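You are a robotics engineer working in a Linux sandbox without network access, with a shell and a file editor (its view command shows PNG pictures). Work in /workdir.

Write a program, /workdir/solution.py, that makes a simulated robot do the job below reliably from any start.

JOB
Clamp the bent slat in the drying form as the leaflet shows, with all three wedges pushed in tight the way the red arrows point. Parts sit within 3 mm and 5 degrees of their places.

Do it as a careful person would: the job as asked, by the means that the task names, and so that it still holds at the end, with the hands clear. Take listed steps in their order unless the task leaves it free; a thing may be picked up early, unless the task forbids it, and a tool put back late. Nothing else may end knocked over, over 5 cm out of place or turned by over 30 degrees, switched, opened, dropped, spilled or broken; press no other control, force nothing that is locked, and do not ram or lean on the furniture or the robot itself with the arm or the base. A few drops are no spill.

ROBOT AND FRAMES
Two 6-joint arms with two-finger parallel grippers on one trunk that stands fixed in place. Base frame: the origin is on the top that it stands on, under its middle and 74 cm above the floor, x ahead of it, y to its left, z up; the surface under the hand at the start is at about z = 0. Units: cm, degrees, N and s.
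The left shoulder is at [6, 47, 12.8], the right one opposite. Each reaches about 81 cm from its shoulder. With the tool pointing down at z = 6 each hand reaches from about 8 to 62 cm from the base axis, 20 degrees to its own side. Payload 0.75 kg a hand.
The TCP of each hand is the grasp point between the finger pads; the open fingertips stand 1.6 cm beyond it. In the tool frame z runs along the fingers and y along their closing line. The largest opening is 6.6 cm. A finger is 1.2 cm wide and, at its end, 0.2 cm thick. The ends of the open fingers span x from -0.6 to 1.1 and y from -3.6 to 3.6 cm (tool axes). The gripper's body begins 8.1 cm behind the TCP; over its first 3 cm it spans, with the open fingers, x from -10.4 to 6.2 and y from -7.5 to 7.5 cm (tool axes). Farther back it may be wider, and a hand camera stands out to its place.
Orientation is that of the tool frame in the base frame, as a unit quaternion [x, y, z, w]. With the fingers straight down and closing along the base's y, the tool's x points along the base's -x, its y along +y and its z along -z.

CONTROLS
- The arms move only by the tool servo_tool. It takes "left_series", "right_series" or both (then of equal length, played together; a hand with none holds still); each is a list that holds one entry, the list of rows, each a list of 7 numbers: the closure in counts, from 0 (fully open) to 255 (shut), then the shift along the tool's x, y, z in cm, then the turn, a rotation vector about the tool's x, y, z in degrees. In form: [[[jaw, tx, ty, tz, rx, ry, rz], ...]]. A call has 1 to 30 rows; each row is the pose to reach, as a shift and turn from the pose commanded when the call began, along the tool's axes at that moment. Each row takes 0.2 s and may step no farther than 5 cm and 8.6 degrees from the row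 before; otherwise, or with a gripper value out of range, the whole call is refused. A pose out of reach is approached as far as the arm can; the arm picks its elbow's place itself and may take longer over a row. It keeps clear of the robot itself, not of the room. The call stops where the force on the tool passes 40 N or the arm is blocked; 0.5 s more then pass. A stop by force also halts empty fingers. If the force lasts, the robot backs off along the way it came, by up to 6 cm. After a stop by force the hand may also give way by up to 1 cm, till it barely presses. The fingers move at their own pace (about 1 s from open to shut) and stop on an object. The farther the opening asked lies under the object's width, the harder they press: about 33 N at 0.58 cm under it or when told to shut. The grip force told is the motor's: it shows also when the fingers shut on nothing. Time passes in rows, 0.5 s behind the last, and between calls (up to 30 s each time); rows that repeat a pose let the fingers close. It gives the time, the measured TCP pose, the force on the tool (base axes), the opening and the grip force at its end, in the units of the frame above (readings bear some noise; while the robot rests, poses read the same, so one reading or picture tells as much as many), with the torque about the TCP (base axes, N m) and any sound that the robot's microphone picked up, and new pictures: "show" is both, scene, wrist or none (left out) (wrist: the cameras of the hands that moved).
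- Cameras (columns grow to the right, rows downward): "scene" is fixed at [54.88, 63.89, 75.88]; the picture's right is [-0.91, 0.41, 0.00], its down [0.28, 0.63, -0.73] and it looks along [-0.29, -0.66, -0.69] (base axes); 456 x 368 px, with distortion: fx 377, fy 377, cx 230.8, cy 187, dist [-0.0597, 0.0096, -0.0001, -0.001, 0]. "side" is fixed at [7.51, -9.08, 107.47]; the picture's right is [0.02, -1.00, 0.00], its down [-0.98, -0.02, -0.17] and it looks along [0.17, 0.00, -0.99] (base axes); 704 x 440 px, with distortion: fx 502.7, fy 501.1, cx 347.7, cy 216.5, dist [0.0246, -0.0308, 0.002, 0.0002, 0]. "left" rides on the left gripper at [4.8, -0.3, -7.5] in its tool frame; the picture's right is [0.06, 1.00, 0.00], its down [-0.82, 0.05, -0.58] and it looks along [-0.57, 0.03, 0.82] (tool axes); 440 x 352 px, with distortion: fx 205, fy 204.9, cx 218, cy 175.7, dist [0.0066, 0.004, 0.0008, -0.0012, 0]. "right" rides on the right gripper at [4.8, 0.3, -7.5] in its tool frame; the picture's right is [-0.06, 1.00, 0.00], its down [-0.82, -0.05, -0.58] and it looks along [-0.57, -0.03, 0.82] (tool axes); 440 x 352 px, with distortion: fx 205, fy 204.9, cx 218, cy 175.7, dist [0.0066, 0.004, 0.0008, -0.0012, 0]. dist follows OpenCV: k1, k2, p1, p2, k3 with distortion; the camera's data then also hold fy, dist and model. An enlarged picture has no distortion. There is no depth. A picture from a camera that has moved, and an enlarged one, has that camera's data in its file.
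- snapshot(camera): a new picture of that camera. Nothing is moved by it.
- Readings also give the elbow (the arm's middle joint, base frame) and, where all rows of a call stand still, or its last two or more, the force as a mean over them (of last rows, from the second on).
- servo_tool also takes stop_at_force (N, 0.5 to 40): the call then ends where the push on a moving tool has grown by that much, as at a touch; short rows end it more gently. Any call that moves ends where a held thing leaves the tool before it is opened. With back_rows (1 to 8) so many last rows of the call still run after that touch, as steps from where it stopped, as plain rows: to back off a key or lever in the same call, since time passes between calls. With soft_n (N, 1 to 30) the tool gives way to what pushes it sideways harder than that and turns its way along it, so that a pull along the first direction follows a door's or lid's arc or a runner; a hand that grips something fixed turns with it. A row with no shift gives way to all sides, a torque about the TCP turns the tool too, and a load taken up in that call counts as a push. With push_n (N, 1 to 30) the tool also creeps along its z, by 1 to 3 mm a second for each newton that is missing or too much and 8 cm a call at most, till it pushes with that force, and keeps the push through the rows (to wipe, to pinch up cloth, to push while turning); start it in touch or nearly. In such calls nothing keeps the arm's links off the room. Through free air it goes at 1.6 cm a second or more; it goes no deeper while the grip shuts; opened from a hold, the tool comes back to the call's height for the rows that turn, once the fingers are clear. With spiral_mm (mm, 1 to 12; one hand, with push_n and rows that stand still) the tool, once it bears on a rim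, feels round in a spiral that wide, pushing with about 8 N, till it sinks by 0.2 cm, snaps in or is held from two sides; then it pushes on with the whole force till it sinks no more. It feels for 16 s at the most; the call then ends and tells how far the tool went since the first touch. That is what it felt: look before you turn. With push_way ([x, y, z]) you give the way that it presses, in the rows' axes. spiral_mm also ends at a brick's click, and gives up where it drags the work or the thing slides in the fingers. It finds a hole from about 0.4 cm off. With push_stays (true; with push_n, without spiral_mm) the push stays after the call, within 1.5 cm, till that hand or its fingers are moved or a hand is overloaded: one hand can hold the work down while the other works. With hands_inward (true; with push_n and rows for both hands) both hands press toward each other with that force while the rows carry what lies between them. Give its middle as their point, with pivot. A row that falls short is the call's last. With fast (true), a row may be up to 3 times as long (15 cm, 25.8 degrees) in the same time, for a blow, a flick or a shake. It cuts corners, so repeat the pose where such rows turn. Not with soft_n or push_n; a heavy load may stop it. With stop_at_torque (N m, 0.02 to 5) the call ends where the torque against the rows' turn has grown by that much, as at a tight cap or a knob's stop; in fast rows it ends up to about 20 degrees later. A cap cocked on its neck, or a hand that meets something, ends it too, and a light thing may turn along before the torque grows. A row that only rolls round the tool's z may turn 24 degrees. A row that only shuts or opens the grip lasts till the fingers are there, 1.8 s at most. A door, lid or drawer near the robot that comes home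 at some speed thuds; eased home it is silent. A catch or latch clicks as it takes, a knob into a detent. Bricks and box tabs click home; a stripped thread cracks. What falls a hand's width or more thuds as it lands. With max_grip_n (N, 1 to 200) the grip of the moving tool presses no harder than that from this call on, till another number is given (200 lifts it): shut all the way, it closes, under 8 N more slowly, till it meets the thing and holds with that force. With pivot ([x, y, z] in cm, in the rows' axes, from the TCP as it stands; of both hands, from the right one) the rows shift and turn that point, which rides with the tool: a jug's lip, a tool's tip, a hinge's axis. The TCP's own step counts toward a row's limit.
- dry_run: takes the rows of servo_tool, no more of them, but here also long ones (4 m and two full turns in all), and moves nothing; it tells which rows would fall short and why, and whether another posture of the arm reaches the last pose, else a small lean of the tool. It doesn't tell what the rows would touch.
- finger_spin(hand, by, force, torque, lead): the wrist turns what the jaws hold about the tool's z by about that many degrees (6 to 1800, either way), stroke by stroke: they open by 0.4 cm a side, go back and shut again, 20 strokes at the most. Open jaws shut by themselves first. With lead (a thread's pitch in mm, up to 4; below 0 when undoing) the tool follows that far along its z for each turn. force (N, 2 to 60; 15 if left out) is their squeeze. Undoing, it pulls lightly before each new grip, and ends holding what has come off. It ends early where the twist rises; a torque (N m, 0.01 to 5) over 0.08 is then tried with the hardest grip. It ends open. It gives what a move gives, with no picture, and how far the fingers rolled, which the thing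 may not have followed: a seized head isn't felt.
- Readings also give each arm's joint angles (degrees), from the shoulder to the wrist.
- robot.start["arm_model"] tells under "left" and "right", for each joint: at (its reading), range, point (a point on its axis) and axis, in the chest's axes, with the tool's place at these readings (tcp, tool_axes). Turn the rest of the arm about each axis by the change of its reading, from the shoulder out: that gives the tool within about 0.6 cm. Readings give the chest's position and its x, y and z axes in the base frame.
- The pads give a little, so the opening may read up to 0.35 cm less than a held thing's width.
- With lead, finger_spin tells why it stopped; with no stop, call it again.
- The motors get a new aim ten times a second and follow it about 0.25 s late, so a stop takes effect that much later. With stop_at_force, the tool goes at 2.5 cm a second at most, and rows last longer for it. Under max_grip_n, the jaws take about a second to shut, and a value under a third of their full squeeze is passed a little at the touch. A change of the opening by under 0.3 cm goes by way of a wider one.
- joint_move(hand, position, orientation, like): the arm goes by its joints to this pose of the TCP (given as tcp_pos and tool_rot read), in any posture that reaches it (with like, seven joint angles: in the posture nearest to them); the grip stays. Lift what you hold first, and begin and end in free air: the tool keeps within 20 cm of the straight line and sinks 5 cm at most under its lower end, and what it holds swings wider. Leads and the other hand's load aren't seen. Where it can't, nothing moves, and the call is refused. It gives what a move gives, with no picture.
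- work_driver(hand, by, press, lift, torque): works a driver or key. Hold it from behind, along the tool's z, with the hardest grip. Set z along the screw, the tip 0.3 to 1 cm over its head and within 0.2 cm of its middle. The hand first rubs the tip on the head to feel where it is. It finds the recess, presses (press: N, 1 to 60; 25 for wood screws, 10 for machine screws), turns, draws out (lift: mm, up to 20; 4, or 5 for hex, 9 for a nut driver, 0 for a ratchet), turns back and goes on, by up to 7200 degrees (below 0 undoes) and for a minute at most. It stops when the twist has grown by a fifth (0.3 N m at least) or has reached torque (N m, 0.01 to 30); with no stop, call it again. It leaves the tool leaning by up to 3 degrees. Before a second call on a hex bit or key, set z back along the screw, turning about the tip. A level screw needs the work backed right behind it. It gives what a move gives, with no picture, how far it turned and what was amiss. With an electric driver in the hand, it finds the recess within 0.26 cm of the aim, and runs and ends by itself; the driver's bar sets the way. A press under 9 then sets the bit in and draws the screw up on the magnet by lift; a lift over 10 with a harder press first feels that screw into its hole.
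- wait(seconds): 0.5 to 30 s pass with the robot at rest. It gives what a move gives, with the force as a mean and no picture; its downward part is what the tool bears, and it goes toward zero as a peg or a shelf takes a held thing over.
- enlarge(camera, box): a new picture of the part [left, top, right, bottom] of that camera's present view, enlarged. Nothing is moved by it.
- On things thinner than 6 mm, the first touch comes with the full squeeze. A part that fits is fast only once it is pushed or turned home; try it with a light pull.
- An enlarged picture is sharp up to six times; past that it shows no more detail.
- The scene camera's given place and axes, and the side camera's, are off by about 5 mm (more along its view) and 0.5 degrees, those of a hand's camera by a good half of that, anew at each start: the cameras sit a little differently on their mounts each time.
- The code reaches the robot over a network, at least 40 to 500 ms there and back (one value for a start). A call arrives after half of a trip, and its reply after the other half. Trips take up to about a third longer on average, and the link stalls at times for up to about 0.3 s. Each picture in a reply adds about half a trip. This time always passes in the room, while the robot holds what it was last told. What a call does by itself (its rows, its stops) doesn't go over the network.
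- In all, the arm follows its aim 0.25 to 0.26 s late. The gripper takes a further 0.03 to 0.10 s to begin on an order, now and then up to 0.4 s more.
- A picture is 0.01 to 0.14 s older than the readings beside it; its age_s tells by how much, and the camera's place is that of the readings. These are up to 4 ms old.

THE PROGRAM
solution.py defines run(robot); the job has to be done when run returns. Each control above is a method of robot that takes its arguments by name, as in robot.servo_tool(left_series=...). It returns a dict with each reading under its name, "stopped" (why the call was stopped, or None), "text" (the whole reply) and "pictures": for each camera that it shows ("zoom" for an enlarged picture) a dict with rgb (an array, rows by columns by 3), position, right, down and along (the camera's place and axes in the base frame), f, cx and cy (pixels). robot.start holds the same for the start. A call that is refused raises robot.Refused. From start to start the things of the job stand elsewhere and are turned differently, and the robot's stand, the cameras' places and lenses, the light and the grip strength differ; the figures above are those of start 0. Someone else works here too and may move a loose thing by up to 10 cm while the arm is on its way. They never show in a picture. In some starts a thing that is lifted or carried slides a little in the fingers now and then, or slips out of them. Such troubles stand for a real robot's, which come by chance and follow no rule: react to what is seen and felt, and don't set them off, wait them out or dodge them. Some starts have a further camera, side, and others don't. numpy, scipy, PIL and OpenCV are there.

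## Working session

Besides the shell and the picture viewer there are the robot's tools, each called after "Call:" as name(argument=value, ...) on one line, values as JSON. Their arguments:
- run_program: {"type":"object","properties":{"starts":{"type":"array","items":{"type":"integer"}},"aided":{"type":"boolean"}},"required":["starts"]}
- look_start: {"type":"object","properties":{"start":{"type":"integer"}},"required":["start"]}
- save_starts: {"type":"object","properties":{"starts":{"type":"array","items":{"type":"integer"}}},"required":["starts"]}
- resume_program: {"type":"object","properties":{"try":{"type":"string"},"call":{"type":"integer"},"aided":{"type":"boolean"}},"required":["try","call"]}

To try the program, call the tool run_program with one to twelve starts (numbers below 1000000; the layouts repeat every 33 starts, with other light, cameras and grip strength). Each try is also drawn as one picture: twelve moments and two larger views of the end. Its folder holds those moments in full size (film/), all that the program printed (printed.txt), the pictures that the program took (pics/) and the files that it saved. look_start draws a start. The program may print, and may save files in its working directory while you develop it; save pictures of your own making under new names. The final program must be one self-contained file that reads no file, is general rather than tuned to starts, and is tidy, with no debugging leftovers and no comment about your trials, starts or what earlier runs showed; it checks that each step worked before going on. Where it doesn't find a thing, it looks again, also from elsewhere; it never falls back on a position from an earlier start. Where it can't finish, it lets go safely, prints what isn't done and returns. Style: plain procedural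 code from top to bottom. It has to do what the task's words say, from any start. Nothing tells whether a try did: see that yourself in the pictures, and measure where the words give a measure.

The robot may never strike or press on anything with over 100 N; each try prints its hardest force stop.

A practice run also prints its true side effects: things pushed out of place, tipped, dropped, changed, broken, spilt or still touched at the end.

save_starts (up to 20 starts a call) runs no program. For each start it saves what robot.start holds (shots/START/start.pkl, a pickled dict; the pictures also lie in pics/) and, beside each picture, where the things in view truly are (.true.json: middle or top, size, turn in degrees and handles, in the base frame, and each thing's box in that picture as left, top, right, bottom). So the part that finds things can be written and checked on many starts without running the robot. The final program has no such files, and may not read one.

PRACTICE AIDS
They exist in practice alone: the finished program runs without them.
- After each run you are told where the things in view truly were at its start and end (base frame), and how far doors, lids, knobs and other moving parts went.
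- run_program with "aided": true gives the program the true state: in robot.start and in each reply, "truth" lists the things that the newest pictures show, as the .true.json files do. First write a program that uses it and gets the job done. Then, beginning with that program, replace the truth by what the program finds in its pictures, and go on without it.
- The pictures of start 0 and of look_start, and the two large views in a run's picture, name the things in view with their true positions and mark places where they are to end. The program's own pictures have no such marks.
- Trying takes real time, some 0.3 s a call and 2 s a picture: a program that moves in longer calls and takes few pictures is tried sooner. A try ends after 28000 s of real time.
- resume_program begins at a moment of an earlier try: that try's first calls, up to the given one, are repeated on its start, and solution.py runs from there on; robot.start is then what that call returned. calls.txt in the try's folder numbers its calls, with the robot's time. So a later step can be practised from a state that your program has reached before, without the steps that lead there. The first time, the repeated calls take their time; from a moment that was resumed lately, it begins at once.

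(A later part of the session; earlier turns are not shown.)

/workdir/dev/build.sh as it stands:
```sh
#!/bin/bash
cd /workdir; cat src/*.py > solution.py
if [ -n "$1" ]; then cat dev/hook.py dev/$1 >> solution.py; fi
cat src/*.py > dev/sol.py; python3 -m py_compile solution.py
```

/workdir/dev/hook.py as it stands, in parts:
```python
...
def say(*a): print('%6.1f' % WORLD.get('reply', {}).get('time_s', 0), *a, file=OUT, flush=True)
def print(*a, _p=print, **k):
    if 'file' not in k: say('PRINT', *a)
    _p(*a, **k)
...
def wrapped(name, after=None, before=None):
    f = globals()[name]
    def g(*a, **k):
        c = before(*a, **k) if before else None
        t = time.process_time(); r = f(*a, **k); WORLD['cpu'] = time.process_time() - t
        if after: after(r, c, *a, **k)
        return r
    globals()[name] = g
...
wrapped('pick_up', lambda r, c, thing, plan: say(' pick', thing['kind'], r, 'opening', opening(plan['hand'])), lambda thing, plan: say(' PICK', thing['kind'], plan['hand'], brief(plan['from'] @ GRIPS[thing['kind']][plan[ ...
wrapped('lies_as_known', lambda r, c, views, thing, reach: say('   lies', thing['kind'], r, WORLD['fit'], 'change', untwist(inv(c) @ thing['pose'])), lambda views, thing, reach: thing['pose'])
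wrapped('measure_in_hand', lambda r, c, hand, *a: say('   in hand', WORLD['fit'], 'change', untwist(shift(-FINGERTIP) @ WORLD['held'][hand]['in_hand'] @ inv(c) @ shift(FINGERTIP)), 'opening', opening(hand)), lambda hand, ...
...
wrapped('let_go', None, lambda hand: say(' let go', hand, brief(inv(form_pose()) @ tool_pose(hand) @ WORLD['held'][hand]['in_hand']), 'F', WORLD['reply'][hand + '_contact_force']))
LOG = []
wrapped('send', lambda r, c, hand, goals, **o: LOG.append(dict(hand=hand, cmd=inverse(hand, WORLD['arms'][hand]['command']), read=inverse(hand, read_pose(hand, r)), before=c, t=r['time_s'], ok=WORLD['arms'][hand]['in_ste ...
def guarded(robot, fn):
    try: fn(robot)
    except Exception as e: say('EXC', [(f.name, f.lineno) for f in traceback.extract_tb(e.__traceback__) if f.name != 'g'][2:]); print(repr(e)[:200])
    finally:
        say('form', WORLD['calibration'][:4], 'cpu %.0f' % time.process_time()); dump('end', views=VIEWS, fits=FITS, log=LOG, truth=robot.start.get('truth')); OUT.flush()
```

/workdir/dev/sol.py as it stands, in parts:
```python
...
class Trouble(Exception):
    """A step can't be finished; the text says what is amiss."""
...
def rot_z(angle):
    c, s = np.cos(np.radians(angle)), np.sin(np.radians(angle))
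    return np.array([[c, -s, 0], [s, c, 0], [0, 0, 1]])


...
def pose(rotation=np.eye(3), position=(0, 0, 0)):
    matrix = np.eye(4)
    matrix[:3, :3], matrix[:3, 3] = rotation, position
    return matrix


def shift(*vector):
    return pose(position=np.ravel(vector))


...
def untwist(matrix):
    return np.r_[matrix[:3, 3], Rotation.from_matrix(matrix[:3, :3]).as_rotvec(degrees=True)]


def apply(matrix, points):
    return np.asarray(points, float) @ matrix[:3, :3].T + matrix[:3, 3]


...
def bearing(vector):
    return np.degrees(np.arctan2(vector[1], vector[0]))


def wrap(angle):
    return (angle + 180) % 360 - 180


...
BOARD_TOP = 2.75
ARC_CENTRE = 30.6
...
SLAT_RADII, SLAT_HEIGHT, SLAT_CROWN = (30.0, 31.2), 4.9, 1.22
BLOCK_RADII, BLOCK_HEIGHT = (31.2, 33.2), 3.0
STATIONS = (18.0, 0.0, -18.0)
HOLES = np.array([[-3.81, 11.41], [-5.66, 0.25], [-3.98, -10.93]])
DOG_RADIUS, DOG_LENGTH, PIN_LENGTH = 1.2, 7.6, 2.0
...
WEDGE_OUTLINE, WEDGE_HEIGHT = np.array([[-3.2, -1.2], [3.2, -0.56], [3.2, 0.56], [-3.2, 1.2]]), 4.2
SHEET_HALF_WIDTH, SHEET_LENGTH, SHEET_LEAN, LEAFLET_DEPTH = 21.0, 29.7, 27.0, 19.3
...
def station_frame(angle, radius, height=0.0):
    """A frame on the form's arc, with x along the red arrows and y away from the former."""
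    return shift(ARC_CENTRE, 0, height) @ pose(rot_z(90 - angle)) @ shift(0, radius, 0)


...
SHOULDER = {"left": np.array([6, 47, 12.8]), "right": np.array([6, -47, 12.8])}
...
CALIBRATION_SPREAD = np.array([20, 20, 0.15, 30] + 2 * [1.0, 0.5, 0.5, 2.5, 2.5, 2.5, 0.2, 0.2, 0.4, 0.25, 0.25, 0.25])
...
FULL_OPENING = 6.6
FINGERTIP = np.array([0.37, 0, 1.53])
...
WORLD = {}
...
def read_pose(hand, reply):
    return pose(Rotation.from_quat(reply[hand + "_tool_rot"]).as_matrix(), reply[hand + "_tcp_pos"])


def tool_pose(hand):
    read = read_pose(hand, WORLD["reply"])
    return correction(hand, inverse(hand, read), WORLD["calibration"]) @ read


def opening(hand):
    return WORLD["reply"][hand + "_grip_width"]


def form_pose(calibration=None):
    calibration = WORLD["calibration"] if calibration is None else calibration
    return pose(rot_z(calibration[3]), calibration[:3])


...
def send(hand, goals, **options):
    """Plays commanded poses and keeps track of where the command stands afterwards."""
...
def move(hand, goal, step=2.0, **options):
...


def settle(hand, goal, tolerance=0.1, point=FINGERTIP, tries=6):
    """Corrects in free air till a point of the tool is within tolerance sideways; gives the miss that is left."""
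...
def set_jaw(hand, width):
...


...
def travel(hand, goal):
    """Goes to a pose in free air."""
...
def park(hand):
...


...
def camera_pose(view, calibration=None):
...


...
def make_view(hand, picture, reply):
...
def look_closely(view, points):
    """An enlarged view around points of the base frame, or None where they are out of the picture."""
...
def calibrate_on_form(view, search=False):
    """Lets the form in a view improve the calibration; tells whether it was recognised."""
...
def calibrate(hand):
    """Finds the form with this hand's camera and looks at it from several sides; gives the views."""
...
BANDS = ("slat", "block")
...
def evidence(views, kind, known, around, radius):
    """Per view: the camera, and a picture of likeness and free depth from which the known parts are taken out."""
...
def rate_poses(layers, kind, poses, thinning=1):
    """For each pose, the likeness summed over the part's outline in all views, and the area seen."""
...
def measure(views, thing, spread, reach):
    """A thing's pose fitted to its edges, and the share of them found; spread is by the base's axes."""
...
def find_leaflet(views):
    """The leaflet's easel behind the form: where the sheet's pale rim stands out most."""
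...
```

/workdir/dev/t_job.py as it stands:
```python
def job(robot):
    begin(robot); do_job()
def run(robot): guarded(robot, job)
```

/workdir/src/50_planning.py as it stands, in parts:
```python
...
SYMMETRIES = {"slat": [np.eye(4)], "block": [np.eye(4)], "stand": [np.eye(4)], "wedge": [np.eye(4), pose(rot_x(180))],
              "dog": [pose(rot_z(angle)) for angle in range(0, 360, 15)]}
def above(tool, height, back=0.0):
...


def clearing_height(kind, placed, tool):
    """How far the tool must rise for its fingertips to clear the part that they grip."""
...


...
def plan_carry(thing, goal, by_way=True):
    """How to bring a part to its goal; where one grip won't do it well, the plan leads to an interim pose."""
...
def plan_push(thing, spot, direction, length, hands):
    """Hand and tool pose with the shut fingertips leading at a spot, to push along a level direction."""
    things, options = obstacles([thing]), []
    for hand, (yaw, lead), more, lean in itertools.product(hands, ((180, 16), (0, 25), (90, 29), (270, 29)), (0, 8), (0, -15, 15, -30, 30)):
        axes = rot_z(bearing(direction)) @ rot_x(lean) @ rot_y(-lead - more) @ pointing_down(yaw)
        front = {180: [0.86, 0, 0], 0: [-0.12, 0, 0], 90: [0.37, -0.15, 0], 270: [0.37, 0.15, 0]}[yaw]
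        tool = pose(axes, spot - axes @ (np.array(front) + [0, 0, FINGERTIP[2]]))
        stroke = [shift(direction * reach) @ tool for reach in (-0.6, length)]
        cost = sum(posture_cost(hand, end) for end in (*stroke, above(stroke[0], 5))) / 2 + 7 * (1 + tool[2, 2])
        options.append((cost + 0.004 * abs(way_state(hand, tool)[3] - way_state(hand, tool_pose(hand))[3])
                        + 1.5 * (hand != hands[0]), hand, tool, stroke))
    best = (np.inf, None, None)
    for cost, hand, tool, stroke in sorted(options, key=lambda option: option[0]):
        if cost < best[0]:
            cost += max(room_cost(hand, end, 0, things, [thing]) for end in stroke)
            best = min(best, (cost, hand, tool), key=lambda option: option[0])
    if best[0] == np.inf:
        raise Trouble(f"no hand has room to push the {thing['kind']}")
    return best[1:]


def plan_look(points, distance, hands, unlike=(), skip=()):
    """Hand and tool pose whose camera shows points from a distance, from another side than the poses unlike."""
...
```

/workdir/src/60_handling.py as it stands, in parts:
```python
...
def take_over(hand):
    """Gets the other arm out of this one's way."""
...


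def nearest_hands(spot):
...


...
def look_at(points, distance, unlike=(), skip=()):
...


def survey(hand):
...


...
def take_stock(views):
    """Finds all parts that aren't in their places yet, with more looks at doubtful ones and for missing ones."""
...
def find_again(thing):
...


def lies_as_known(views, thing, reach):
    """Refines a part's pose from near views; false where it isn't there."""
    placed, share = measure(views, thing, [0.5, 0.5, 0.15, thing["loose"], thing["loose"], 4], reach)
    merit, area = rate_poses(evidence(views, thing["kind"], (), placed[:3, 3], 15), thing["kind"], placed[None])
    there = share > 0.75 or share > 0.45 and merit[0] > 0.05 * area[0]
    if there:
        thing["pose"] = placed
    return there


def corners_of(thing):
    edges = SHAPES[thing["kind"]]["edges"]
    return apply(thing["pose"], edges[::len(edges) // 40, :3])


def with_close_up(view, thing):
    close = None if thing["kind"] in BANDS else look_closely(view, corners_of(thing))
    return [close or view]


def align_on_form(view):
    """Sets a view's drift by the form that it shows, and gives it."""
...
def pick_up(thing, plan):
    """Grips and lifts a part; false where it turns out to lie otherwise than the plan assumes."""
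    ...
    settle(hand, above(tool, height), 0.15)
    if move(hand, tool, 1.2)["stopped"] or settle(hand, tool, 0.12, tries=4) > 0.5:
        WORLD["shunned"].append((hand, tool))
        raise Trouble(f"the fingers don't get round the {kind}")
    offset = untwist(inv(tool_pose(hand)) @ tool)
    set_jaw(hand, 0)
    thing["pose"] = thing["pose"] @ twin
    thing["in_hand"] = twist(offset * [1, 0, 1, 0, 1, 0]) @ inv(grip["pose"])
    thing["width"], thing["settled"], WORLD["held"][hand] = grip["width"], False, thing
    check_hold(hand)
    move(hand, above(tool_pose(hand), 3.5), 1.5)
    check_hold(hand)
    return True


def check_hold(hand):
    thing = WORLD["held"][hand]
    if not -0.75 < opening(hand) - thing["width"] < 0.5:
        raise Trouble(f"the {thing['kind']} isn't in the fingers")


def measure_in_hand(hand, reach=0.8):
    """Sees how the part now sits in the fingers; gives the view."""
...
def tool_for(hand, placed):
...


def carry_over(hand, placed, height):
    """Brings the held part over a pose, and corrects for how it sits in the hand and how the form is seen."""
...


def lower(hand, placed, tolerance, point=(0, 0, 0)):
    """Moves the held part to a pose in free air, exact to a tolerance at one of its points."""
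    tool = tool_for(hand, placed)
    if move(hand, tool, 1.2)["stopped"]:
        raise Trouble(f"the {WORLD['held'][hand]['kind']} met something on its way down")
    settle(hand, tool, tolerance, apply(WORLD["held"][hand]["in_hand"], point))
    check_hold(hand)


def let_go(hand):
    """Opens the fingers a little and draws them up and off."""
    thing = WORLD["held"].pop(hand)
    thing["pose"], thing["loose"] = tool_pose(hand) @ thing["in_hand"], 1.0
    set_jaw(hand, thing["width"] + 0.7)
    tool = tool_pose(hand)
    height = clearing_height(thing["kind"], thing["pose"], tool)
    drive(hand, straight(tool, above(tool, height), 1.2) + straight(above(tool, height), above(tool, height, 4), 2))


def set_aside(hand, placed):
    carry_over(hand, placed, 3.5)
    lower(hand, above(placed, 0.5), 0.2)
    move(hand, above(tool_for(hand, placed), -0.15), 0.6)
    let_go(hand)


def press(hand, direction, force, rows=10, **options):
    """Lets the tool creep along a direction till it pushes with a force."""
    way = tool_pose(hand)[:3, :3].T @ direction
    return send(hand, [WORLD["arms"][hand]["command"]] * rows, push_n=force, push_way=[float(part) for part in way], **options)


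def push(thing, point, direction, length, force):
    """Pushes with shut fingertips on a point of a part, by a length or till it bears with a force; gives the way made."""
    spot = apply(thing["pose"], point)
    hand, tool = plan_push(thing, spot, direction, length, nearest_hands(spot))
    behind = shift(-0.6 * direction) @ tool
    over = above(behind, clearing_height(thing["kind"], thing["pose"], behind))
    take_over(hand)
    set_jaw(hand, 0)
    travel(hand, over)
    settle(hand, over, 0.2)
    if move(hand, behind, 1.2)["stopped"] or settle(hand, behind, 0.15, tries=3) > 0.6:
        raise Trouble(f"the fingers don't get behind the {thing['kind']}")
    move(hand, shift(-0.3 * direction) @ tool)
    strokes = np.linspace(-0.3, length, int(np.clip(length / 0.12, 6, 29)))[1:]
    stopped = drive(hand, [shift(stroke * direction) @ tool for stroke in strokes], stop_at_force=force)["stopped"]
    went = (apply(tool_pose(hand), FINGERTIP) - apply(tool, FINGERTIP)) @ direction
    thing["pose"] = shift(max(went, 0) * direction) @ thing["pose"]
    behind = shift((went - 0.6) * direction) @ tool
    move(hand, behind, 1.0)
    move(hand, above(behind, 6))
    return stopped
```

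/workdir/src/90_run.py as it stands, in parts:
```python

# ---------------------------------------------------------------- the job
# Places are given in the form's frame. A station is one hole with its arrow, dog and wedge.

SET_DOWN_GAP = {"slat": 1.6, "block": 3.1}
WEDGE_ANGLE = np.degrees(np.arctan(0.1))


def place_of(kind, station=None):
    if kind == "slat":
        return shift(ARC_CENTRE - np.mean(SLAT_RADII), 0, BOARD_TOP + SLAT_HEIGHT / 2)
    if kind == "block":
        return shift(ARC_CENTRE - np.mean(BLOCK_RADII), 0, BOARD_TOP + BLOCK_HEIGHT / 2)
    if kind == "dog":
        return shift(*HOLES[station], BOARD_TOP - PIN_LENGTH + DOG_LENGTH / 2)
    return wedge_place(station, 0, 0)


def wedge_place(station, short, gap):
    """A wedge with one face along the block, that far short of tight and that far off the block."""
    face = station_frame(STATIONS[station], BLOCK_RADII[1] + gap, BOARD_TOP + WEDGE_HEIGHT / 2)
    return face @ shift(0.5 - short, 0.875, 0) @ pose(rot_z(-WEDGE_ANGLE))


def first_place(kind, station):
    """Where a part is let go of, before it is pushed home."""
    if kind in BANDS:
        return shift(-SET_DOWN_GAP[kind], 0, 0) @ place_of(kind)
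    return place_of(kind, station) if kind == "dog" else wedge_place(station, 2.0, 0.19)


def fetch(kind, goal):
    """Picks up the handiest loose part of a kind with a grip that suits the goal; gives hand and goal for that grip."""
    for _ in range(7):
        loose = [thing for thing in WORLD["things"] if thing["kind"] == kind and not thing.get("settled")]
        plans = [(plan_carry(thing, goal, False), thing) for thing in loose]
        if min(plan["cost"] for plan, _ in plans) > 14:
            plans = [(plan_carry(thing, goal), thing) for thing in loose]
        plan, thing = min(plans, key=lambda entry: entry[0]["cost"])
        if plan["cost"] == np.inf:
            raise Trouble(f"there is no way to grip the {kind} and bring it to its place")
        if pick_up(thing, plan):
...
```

View /workdir/v/a.png

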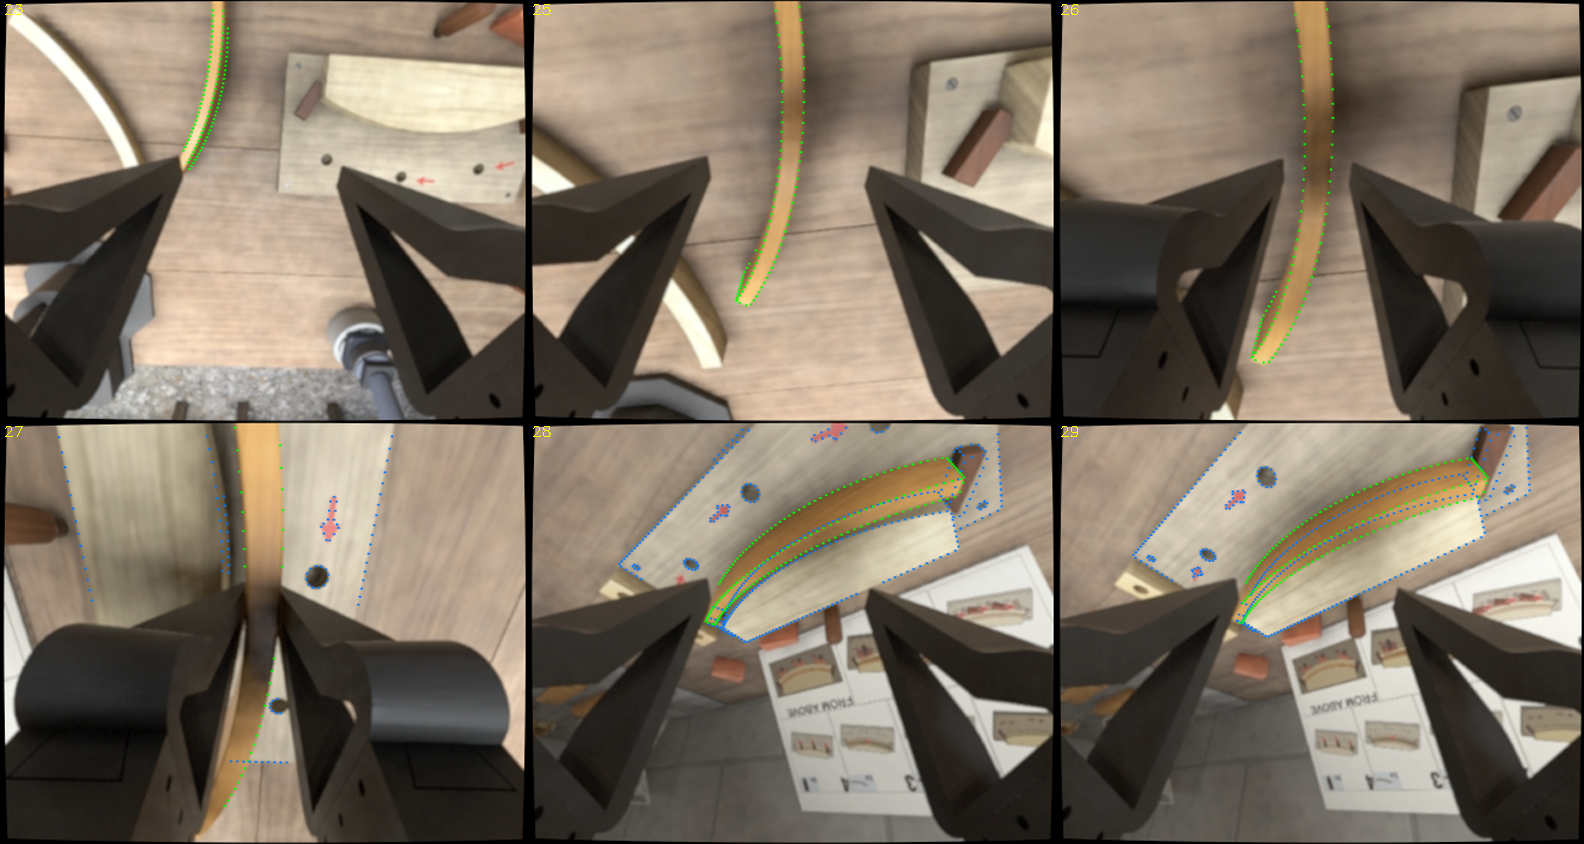

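```bash
cd /workdir && python3 - <<'E'
import re
p='src/60_handling.py'; s=open(p).read()
i=s.index('def lies_as_known'); j=s.index('def corners_of')
s=s[:i]+'''def lies_as_known(views, thing, reach, height_spread=0.15):
    """Refines a part's pose from near views; false where it isn't there."""
    placed, share = measure(views, thing, [0.5, 0.5, height_spread, thing["loose"], thing["loose"], 4], reach)
    merit, area = rate_poses(evidence(views, thing["kind"], (), placed[:3, 3], 15), thing["kind"], placed[None])
    there = share > 0.75 or share > 0.45 and merit[0] > 0.05 * area[0]
    if there:
        thing["pose"] = placed
    return there


'''+s[j:]
s=s.replace('''def with_close_up(view, thing):
    close = None if thing["kind"] in BANDS else look_closely(view, corners_of(thing))
    return [close or view]
''','''def with_close_up(view, *things):
    close = None if things[0]["kind"] in BANDS else look_closely(view, np.vstack([corners_of(thing) for thing in things]))
    return [close or view]
''')
s=s.replace('''    thing["width"], thing["settled"], WORLD["held"][hand] = grip["width"], False, thing
''','''    thing.update(width=grip["width"], came_from=thing["pose"], settled=False)
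    WORLD["held"][hand] = thing
''')
s=s.replace('''def check_hold(hand):
    thing = WORLD["held"][hand]
    if not -0.75 < opening(hand) - thing["width"] < 0.5:
        raise Trouble(f"the {thing['kind']} isn't in the fingers")
''','''def check_hold(hand):
    thing = WORLD["held"][hand]
    if not -0.75 < opening(hand) - thing["width"] < 0.5:
        raise Trouble(f"the {thing['kind']} isn't in the fingers as it should be")
''')
i=s.index('def set_aside')
s=s[:i]+'''def set_aside(hand, placed):
    carry_over(hand, placed, 3.5)
    lower(hand, above(placed, 0.5), 0.2)
    move(hand, above(tool_for(hand, placed), -0.15), 0.6)
    let_go(hand)


def withdraw(hand):
    """Raises a hand that is among the parts."""
    if tool_pose(hand)[2, 3] < 15:
        move(hand, above(tool_pose(hand), 6), 1.2)


def empty_hand(hand):
    """Puts back what a hand holds, by feel where its seat in the fingers can't be seen; gives that part."""
    thing = WORLD["held"][hand]
    if opening(hand) > 0.4:
        try:
            withdraw(hand)
            set_aside(hand, thing["came_from"])
        except Trouble as trouble:
            print("the part is put down by feel:", trouble)
    if hand in WORLD["held"] and opening(hand) > 0.4:
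        travel(hand, above(tool_for(hand, thing["came_from"]), 5))
        move(hand, above(tool_for(hand, thing["came_from"]), -0.3), 0.4, stop_at_force=10)
    if hand in WORLD["held"]:
        let_go(hand)
    return thing


# ---------------------------------------------------------------- pushing

def push(thing, stance, direction, start, end):
    """Pushes with shut fingertips from start to end along a direction, counted from the stance, or till the part
    bears; gives how far they got."""
    hand, tool = stance
    arm = WORLD["arms"][hand]
    behind = shift((start - 0.6) * direction) @ tool
    over = above(behind, clearing_height(thing["kind"], thing["pose"], behind))
    take_over(hand)
    set_jaw(hand, 0)
    travel(hand, over)
    settle(hand, over, 0.2)
    if move(hand, behind, 1.2)["stopped"] or settle(hand, behind, 0.15, tries=3) > 0.6:
        WORLD["shunned"].append((hand, tool))
        raise Trouble(f"the fingers don't get behind the {thing['kind']}")

    def reached():
        return (apply(tool_pose(hand), FINGERTIP) - apply(tool, FINGERTIP)) @ direction

    for reach in np.arange(end - 0.55, start - 0.5, -0.7)[::-1]:
        move(hand, shift(reach * direction) @ tool, 0.4)
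        if reached() < reach - 0.6:
            break
    strain = 0
    while reached() < end - 0.015 and strain < 0.6:
        before, step = reached(), np.clip(0.7 * (end - reached()), 0.03, 0.2)
        send(hand, [shift(step * direction) @ arm["command"]] * 2)
        strain += max(step - (reached() - before), 0.01)
    went = reached()
    thing["pose"] = shift(max(went - start, 0) * direction) @ thing["pose"]
    behind = shift((went - 0.6) * direction) @ tool
    move(hand, behind, 1.0)
    move(hand, above(behind, 6))
    return went
'''
open(p,'w').write(s)

p='src/50_planning.py'; s=open(p).read()
s=s.replace('''    return best[1:]


def plan_look''','''    return best[1:]


def plan_look''')
open(p,'w').write(s)

open('src/90_run.py','w').write('''

# ---------------------------------------------------------------- the job
# Places are given in the form's frame. A station is one hole with its arrow, dog and wedge.
# A wedge has taken up the play when its middle is abreast of its dog; driven on, it only levers the dog out.

STEPS = [("slat", None), ("block", None)] + [(kind, station) for kind in ("dog", "wedge") for station in range(3)]
SET_DOWN_GAP = {"slat": 1.6, "block": 3.1}
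WEDGE_ANGLE = np.degrees(np.arctan(0.1))
TIGHT = -0.02


def place_of(kind, station):
    if kind == "slat":
        return shift(ARC_CENTRE - np.mean(SLAT_RADII), 0, BOARD_TOP + SLAT_HEIGHT / 2)
    if kind == "block":
        return shift(ARC_CENTRE - np.mean(BLOCK_RADII), 0, BOARD_TOP + BLOCK_HEIGHT / 2)
    if kind == "dog":
        return shift(*HOLES[station], BOARD_TOP - PIN_LENGTH + DOG_LENGTH / 2)
    return wedge_place(station, 0, 0)


def wedge_place(station, short, gap):
    """A wedge with one face along the block, that far short of tight and that far off the block."""
    face = station_frame(STATIONS[station], BLOCK_RADII[1] + gap, BOARD_TOP + WEDGE_HEIGHT / 2)
    return face @ shift(0.22 - short, 0.875, 0) @ pose(rot_z(-WEDGE_ANGLE))


def arrow_direction(station):
    return (form_pose() @ station_frame(STATIONS[station], 0))[:3, 0]


def misplacement(thing, station):
    """A part's shift and turn from its place, in that place's axes."""
    local = inv(form_pose() @ place_of(thing["kind"], station)) @ thing["pose"]
    error = min((untwist(local @ twin) for twin in SYMMETRIES[thing["kind"]]), key=lambda error: norm(error[3:]))
    return error * [1, 1, 1, 1, 1, thing["kind"] != "dog"]


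def near_place(thing, station):
    """Whether a part is in its place or only wants a push to get there."""
    x, y, z, *tilt, yaw = misplacement(thing, station)
    if thing["kind"] == "dog":
        return np.hypot(x, y) < 0.4 and abs(z) < 0.35 and norm(tilt) < 4.5
    if thing["kind"] == "wedge":
        return -4 < x < 1.2 and abs(y) < 0.7 and abs(z) < 0.5 and norm(tilt) < 7 and abs(yaw) < 12
    return -SET_DOWN_GAP[thing["kind"]] - 1.2 < x < 0.5 and abs(y) < 0.7 - 0.4 * x and abs(z) < 0.5 and norm(tilt) < 4 and abs(yaw) < 7


def occupant(kind, station):
    return next((thing for thing in WORLD["things"] if thing["kind"] == kind and near_place(thing, station)), None)


def look_on_form(things, unlike=()):
    """Measures parts against the form, the first of which has to be seen; gives the view."""
    kind = things[0]["kind"]
    view = look_at(np.vstack([corners_of(thing) for thing in things]), 25 if kind in BANDS else 20, unlike, things)
    align_on_form(view)
    views = with_close_up(view, *things)
    for thing in things:
        thing["loose"] = {"dog": 1.5, "wedge": 0.6}.get(thing["kind"], 0.4)
        thing["seen"] = lies_as_known(views, thing, 0.7, 0.3 if kind == "dog" else 0.06)
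    return view


def inspect(thing, station):
    """Looks at a part on the form, if need be from a second side, and gives its misplacement."""
    view = look_on_form([thing])
    if not thing["seen"] or not near_place(thing, station):
        look_on_form([thing], [view["tool"]])
    thing["settled"] = thing["seen"] and near_place(thing, station)
    if not thing["settled"]:
        thing["lost"] = True
        raise Trouble(f"the {thing['kind']} isn't seen at its place")
    return misplacement(thing, station)


def fetch(kind, goal):
    """Picks up the handiest loose part of a kind with a grip that suits the goal; gives hand and goal for that grip."""
    for _ in range(7):
        loose = [thing for thing in WORLD["things"] if thing["kind"] == kind and not thing.get("settled")]
        plans = [(plan_carry(thing, goal, False), thing) for thing in loose]
        if min(plan["cost"] for plan, _ in plans) > 14:
            plans = [(plan_carry(thing, goal), thing) for thing in loose]
        plan, thing = min(plans, key=lambda entry: entry[0]["cost"])
        if plan["cost"] == np.inf:
            raise Trouble(f"there is no way to grip the {kind} and bring it to its place")
        if pick_up(thing, plan):
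            if plan["final"]:
                return plan["hand"], plan["to"]
            set_aside(plan["hand"], plan["to"])
    raise Trouble(f"the {kind} can't be picked up")


def bring_band(kind):
    """Stands the slat or the block on the board, a little before its place."""
    hand, goal = fetch(kind, form_pose() @ shift(-SET_DOWN_GAP[kind], 0, 0) @ place_of(kind, None))
    goal = carry_over(hand, goal, 4.5) @ goal
    lower(hand, above(goal, 0.7), 0.1)
    move(hand, above(tool_for(hand, goal), -0.2), 0.6)
    return let_go(hand)


def bring_dog(station):
    """Leads a dog's pin into its hole and lets it drop home."""
    hand, goal = fetch("dog", form_pose() @ place_of("dog", station))
    drift = carry_over(hand, goal, PIN_LENGTH + 3.5)
    move(hand, above(tool_for(hand, drift @ goal), PIN_LENGTH + 2.0))
    aim = align_on_form(measure_in_hand(hand, 0.3)) @ goal
    for height in (1.4, 0.9, 0.4, -0.2, -0.8, -1.3):
        lower(hand, above(aim, PIN_LENGTH + height), np.inf, step=0.4)
    if (tool_pose(hand) @ WORLD["held"][hand]["in_hand"])[2, 3] > aim[2, 3] + PIN_LENGTH - 0.7:
        raise Trouble("the dog's pin doesn't go into its hole")
    thing = let_go(hand)
    thing["pose"] = goal
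    return thing


def bring_wedge(station):
    """Lowers a wedge beside its dog and slides its thin end in between dog and block."""
    place = form_pose() @ wedge_place(station, 1.7, 0.19)
    hand, goal = fetch("wedge", place)
    entry, thin_end = form_pose() @ wedge_place(station, 4.1, 0.42) @ inv(place) @ goal, (3.2, 0, 0)
    drift = carry_over(hand, entry, 4.5)
    lower(hand, above(drift @ entry, 3.5), 0.1, thin_end)
    lower(hand, above(drift @ entry, 0.3), 0.12, thin_end)
    for height in (0.2, -0.1):
        lower(hand, above(drift @ goal, height), np.inf, step=0.6)
    return let_go(hand)


def seat_band(thing):
    """Pushes the slat or the block home against what is behind it; tells whether it had to."""
    point = [-np.ptp(SLAT_RADII if thing["kind"] == "slat" else BLOCK_RADII) / 2, 0,
             1.3 - (SLAT_HEIGHT if thing["kind"] == "slat" else BLOCK_HEIGHT) / 2]
    covered = occupant(*(("block", None) if thing["kind"] == "slat" else ("wedge", 1)))
    for pushes in range(4):
        error = inspect(thing, None)
        if covered or error[0] > -0.2:
            return pushes > 0
        spot, direction = apply(thing["pose"], point), form_pose()[:3, 0]
        push(thing, plan_push(thing, spot, direction, -error[0], nearest_hands(spot)), direction, 0, 0.3 - error[0])
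        thing["pose"] = form_pose() @ place_of(thing["kind"], None)
    raise Trouble(f"the {thing['kind']} doesn't go home")


def wedge_excess(wedge, station):
    """How far a wedge stands past tight, measured against its dog from two sides."""
    dog, poses, offsets = occupant("dog", station), [], []
    while dog and len(poses) < 4 and (len(offsets) < 2 or len(offsets) < 3 and np.ptp(offsets) > 0.06):
        poses.append(look_on_form([wedge, dog], poses)["tool"])
        if wedge["seen"] and dog["seen"]:
            foot = apply(dog["pose"], [0, 0, PIN_LENGTH - DOG_LENGTH / 2])
            offsets.append((wedge["pose"][:3, 3] - foot) @ arrow_direction(station))
    if not offsets or not near_place(wedge, station):
        inspect(wedge, station)
        raise Trouble("the wedge can't be measured against its dog")
    wedge["settled"] = True
    return np.median(offsets) - TIGHT


def seat_wedge(wedge, station):
    """Pushes a wedge along its arrow till it is tight, or eases it back from too far; tells whether it had to."""
    way = stance = went = None
    for pushes in range(6):
        excess = wedge_excess(wedge, station)
        if -0.06 < excess < 0.05:
            return pushes > 0
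        direction = -np.sign(excess) * arrow_direction(station)
        if way != np.sign(excess):
            spot = apply(wedge["pose"], [np.sign(excess) * 3.2, 0, -0.2])
            way, stance, went = np.sign(excess), plan_push(wedge, spot, direction, abs(excess), nearest_hands(spot)), 0
        went = push(wedge, stance, direction, went, went + abs(excess) - (0.2 if went == 0 else 0))
    raise Trouble("the wedge doesn't come to be tight")


def see_to(kind, station):
    """Does one step of the leaflet or finds it done; tells whether anything had to be moved."""
    thing = occupant(kind, station)
    fresh = thing is None
    if fresh:
        thing = bring_band(kind) if kind in BANDS else bring_dog(station) if kind == "dog" else bring_wedge(station)
    if kind == "dog":
        inspect(thing, station)
        return fresh
    return (seat_band(thing) if kind in BANDS else seat_wedge(thing, station)) or fresh


def recover():
    """Frees the hands after a trouble and finds the parts whose whereabouts are in doubt."""
    for hand in SHOULDER:
        if hand in WORLD["held"]:
            empty_hand(hand)["lost"] = True
        withdraw(hand)
    for thing in list(WORLD["things"]):
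        if thing.get("lost") and any(thing is other for other in WORLD["things"]):
            find_again(thing)
            thing["lost"] = False


def begin(robot):
    WORLD.clear()
    WORLD.update(robot=robot, reply=robot.start, things=[], held={}, shunned=[], form_found=False, wall=np.inf,
                 calibration=np.r_[30.0, -5.0, np.zeros(26)], covariance=np.diag(CALIBRATION_SPREAD ** 2),
                 table_colours={hand: [] for hand in SHOULDER},
                 arms={hand: {"command": read_pose(hand, robot.start), "bias": np.zeros(6), "jaw": FULL_OPENING, "in_step": False}
                       for hand in SHOULDER})
    WORLD["first_views"] = {hand: make_view(hand, robot.start["pictures"][hand], robot.start) for hand in SHOULDER}


def get_bearings():
    """Calibrates both arms on the form, and finds the leaflet and the parts."""
    views, WORLD["things"] = [], []
    for hand in ("right", "left"):
        take_over(hand)
        views += calibrate(hand)[:1]
        views += survey(hand)
        if hand == "right":
            WORLD["things"].append(find_leaflet(views))
            WORLD["wall"] = apply(WORLD["things"][0]["pose"], [LEAFLET_DEPTH + 2, 0, 0])[0]
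        for view in views:
            if view["hand"] == hand:
                calibrate_on_form(view)
    take_stock(views)


def clear_away():
    """Lets go of what is still held and parks both arms."""
    for hand in sorted(SHOULDER, key=lambda hand: hand not in WORLD["held"]):
        try:
            if hand in WORLD["held"]:
                empty_hand(hand)
            withdraw(hand)
            park(hand)
        except (Trouble, WORLD["robot"].Refused) as trouble:
            print(f"the {hand} arm isn't parked:", trouble)


def run(robot):
    """Goes through the leaflet's steps till one whole pass finds every part in its place."""
    begin(robot)
    oriented, left_to_do = False, list(STEPS)
    for _ in range(12):
        try:
            recover()
            if not oriented:
                get_bearings()
                oriented = True
            left_to_do, moved = list(STEPS), False
            for step in STEPS:
                moved |= see_to(*step)
                left_to_do.remove(step)
            if not moved:
                break
        except (Trouble, robot.Refused) as trouble:
            print("trouble:", trouble)
    clear_away()
    if left_to_do:
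        print("not done:", ", ".join(kind if station is None else f"{kind} {station + 1}" for kind, station in left_to_do))
    else:
        print("the slat is clamped")
''')
p='src/60_handling.py'; s=open(p).read()
s=s.replace('''def lower(hand, placed, tolerance, point=(0, 0, 0)):
    """Moves the held part to a pose in free air, exact to a tolerance at one of its points."""
    tool = tool_for(hand, placed)
    if move(hand, tool, 1.2)["stopped"]:''','''def lower(hand, placed, tolerance, point=(0, 0, 0), step=1.2):
    """Moves the held part to a pose, exact to a tolerance at one of its points."""
    tool = tool_for(hand, placed)
    if move(hand, tool, step)["stopped"]:''')
s=s.replace('''"""Opens the fingers a little and draws them up and off."""''','''"""Opens the fingers a little and draws them up and off; gives the part."""''')
s=s.replace('''above(tool, height, 4), 2))
''','''above(tool, height, 4), 2))
    return thing
''')
s=s.replace('''    if hand in WORLD["held"]:
        let_go(hand)
    return thing
''','''    return let_go(hand) if hand in WORLD["held"] else thing
''')
open(p,'w').write(s)

p='dev/hook.py'; s=open(p).read()
s=s.replace("wrapped('lies_as_known', lambda r, c, views, thing, reach: say('   lies', thing['kind'], r, WORLD['fit'], 'change', untwist(inv(c) @ thing['pose'])), lambda views, thing, reach: thing['pose'])",
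"wrapped('lies_as_known', lambda r, c, views, thing, *a: say('   lies', thing['kind'], r, WORLD['fit'], 'change', untwist(inv(c) @ thing['pose'])), lambda views, thing, *a: thing['pose'])")
s=s.replace("LOG = []","""def _offs(r, c, things, *a):
    if len(things) == 2:
        st = int(np.argmin([norm(apply(inv(form_pose()), things[1]['pose'][:3, 3])[:2] - h) for h in HOLES]))
        say('  offset', st, '%.3f' % ((things[0]['pose'][:3, 3] - apply(things[1]['pose'], [0, 0, PIN_LENGTH - DOG_LENGTH / 2])) @ arrow_direction(st)), r['hand'], 'w', misplacement(things[0], st), 'd', misplacement(things[1], st)[:5], 'view %.0f' % wrap(bearing(camera_pose(r)[:3, 1]) - bearing(arrow_direction(st))))
wrapped('look_on_form', _offs)
wrapped('wedge_excess', lambda r, c, w, st: say(' EXCESS', st, '%.3f' % r))
wrapped('push', lambda r, c, thing, stance, d, start, end: say(' PUSHED', thing['kind'], 'from %.2f to %.2f went %.3f' % (start, end, r)))
wrapped('see_to', None, lambda *a: say('STEP', *a))
LOG = []""")
open(p,'w').write(s)
open('dev/t_job.py','w').write('''job = run
def run(robot): guarded(robot, job)
''')
E
dev/build.sh t_job.py && echo ok
```

```text
ok
```

```bash
cd /workdir && python3 - <<'E'
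p='src/90_run.py'; s=open(p).read()
i=s.index('def seat_wedge'); j=s.index('def see_to')
s=s[:i]+'''def seat_wedge(wedge, station):
    """Pushes a wedge along its arrow till it is tight, or eases it back from too far; tells whether it had to.

    The first push stops short. Later ones keep its stance and add what the pictures show to be missing.
    """
    way = 0
    for pushes in range(7):
        excess = wedge_excess(wedge, station)
        if -0.05 < excess < 0.05 or not pushes and -0.1 < excess < 0.07:
            return pushes > 0
        direction, length = -np.sign(excess) * arrow_direction(station), abs(excess)
        if way != np.sign(excess):
            spot = apply(wedge["pose"], [np.sign(excess) * 3.2, 0, -0.2])
            stance = plan_push(wedge, spot, direction, length, nearest_hands(spot))
            way, went, length = np.sign(excess), 0, length - 0.2
        went = push(wedge, stance, direction, went, went + length)
    raise Trouble("the wedge doesn't come to be tight")


'''+s[j:]
open(p,'w').write(s)
E
dev/build.sh t_job.py && echo ok
```

```text
ok
```

Call:
run_program(starts=[6,7,9], aided=true)

```text
start 6: the program ran to its end; ended at 1034 s after 560 calls; force stops 0; side effects: none; picture: runs/019_start6/film.png
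truly, at the start (base frame, cm): bent slat middle [33.6, 21.4, 2.6], turned -8.0 degrees; curved clamping block middle [33.6, 40.9, 1.5], turned 28.0 degrees; bench dog middle [47.3, -42.2, 3.8], turned 176.0 degrees; wedge middle [30.0, -40.8, 2.1], turned -171.0 degrees; bench dog middle [13.0, -24.0, 3.8], turned 69.0 degrees; wedge middle [52.9, -30.8, 2.1], turned 24.0 degrees; bench dog middle [48.5, -3.6, 3.8], turned 40.0 degrees; wedge middle [49.1, -13.7, 2.1], turned -103.0 degrees; dog stand middle [35.0, -25.0, 1.3], turned -90.0 degrees; leaflet middle [62.7, -1.5, 13.3], turned -90.0 degrees
truly, at the end (base frame, cm): bent slat middle [36.5, -1.3, 5.4], turned -90.0 degrees; curved clamping block middle [35.0, -1.3, 4.3], turned -90.0 degrees; bench dog middle [29.3, -1.3, 4.6], turned 152.0 degrees; wedge middle [31.4, -1.3, 4.9], turned -96.0 degrees; bench dog middle [31.1, 10.0, 4.6], turned 163.0 degrees; wedge middle [33.0, -11.8, 4.9], turned -78.0 degrees; bench dog middle [31.0, -12.5, 4.6], turned -4.0 degrees; wedge middle [33.1, 9.3, 4.9], turned -114.0 degrees; dog stand middle [35.0, -25.0, 1.3], turned -90.0 degrees; wide splat middle [31.2, 64.7, 1.0], turned -1.0 degrees; narrow slat middle [22.5, 64.7, 1.0], turned 2.0 degrees; narrow slat middle [39.7, 64.7, 1.0], turned -3.0 degrees; peg stand middle [47.0, 66.5, 0.9], turned -90.0 degrees
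the slat is clamped

start 7: the program ran to its end; ended at 154 s after 66 calls; force stops 0; side effects: none; picture: runs/019_start7/film.png
truly, at the start (base frame, cm): bent slat middle [36.0, 22.5, 2.6], turned -173.0 degrees; curved clamping block middle [43.6, 38.8, 1.5], turned -17.0 degrees; bench dog middle [24.5, -15.8, 3.8], turned -104.0 degrees; wedge middle [37.9, -42.3, 2.1], turned 67.0 degrees; bench dog middle [48.6, -4.6, 3.8], turned -50.0 degrees; wedge middle [18.5, -25.0, 2.1], turned -156.0 degrees; bench dog middle [19.1, -11.2, 3.8], turned -174.0 degrees; wedge middle [28.3, -37.3, 2.1], turned 153.0 degrees; dog stand middle [35.0, -25.0, 1.3], turned -90.0 degrees; leaflet middle [62.7, -1.5, 13.3], turned -90.0 degrees
truly, at the end (base frame, cm): bent slat middle [35.7, 28.5, 2.2], turned -177.0 degrees; curved clamping block middle [43.6, 38.8, 1.5], turned -17.0 degrees; bench dog middle [24.5, -15.8, 3.8], turned -104.0 degrees; wedge middle [37.9, -42.3, 2.1], turned 67.0 degrees; bench dog middle [48.6, -4.6, 3.8], turned -50.0 degrees; wedge middle [18.5, -25.0, 2.1], turned -156.0 degrees; bench dog middle [19.1, -11.2, 3.8], turned -174.0 degrees; wedge middle [28.3, -37.3, 2.1], turned 153.0 degrees; dog stand middle [35.0, -25.0, 1.3], turned -90.0 degrees; wide splat middle [31.2, 64.7, 1.0], turned -1.0 degrees; narrow slat middle [22.5, 64.7, 1.0], turned 2.0 degrees; narrow slat middle [39.7, 64.7, 1.0], turned -3.0 degrees; round peg middle [47.0, 64.0, 2.3], turned -90.0 degrees; peg stand middle [47.0, 66.5, 0.9], turned -90.0 degrees; round peg middle [47.0, 69.0, 2.3], turned -90.0 degrees
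trouble: the left arm was stopped on its way: stopped in row 9 (left hand): the held thing left the tool; the commanded pose is now the measured one
trouble: there is no way to grip the slat and bring it to its place
trouble: there is no way to grip the slat and bring it to its place
trouble: there is no way to grip the slat and bring it to its place
trouble: there is no way to grip the slat and bring it to its place
trouble: there is no way to grip the slat and bring it to its place
trouble: there is no way to grip the slat and bring it to its place
trouble: there is no way to grip the slat and bring it to its place
trouble: there is no way to grip the slat and bring it to its place
trouble: there is no way to grip the slat and bring it to its place
trouble: there is no way to grip the slat and bring it to its place
trouble: there is no way to grip the slat and bring it to its place
not done: slat, block, dog 1, dog 2, dog 3, wedge 1, wedge 2, wedge 3

start 9: the program ran to its end; ended at 1009 s after 639 calls; force stops 0; side effects: none; picture: runs/019_start9/film.png
truly, at the start (base frame, cm): bent slat middle [46.1, 22.9, 2.6], turned -176.0 degrees; curved clamping block middle [38.1, 43.4, 1.5], turned -12.0 degrees; bench dog middle [15.8, -22.2, 3.8], turned 95.0 degrees; wedge middle [59.6, -35.4, 2.1], turned 140.0 degrees; bench dog middle [18.4, 2.6, 3.8], turned 147.0 degrees; wedge middle [35.9, -37.2, 2.1], turned 53.0 degrees; bench dog middle [18.5, -35.4, 3.8], turned 84.0 degrees; wedge middle [51.1, -30.0, 2.1], turned -44.0 degrees; dog stand middle [35.0, -25.0, 1.3], turned -90.0 degrees; leaflet middle [62.1, -3.2, 13.3], turned -89.0 degrees
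truly, at the end (base frame, cm): bent slat middle [36.5, -1.3, 5.4], turned -90.0 degrees; curved clamping block middle [35.0, -1.4, 4.3], turned -90.0 degrees; bench dog middle [29.3, -1.2, 4.6], turned -153.0 degrees; wedge middle [33.0, -11.8, 4.9], turned -78.0 degrees; bench dog middle [31.1, 9.9, 4.6], turned -149.0 degrees; wedge middle [33.1, 9.2, 4.9], turned -114.0 degrees; bench dog middle [30.9, -12.5, 4.6], turned -57.0 degrees; wedge middle [31.4, -1.3, 4.9], turned -96.0 degrees; dog stand middle [35.0, -25.0, 1.3], turned -90.0 degrees; wide splat middle [31.2, 64.7, 1.0], turned -1.0 degrees; narrow slat middle [22.5, 64.7, 1.0], turned 2.0 degrees; narrow slat middle [39.7, 64.7, 1.0], turned -3.0 degrees; peg stand middle [47.0, 66.5, 0.9], turned -90.0 degrees
the slat is clamped
```

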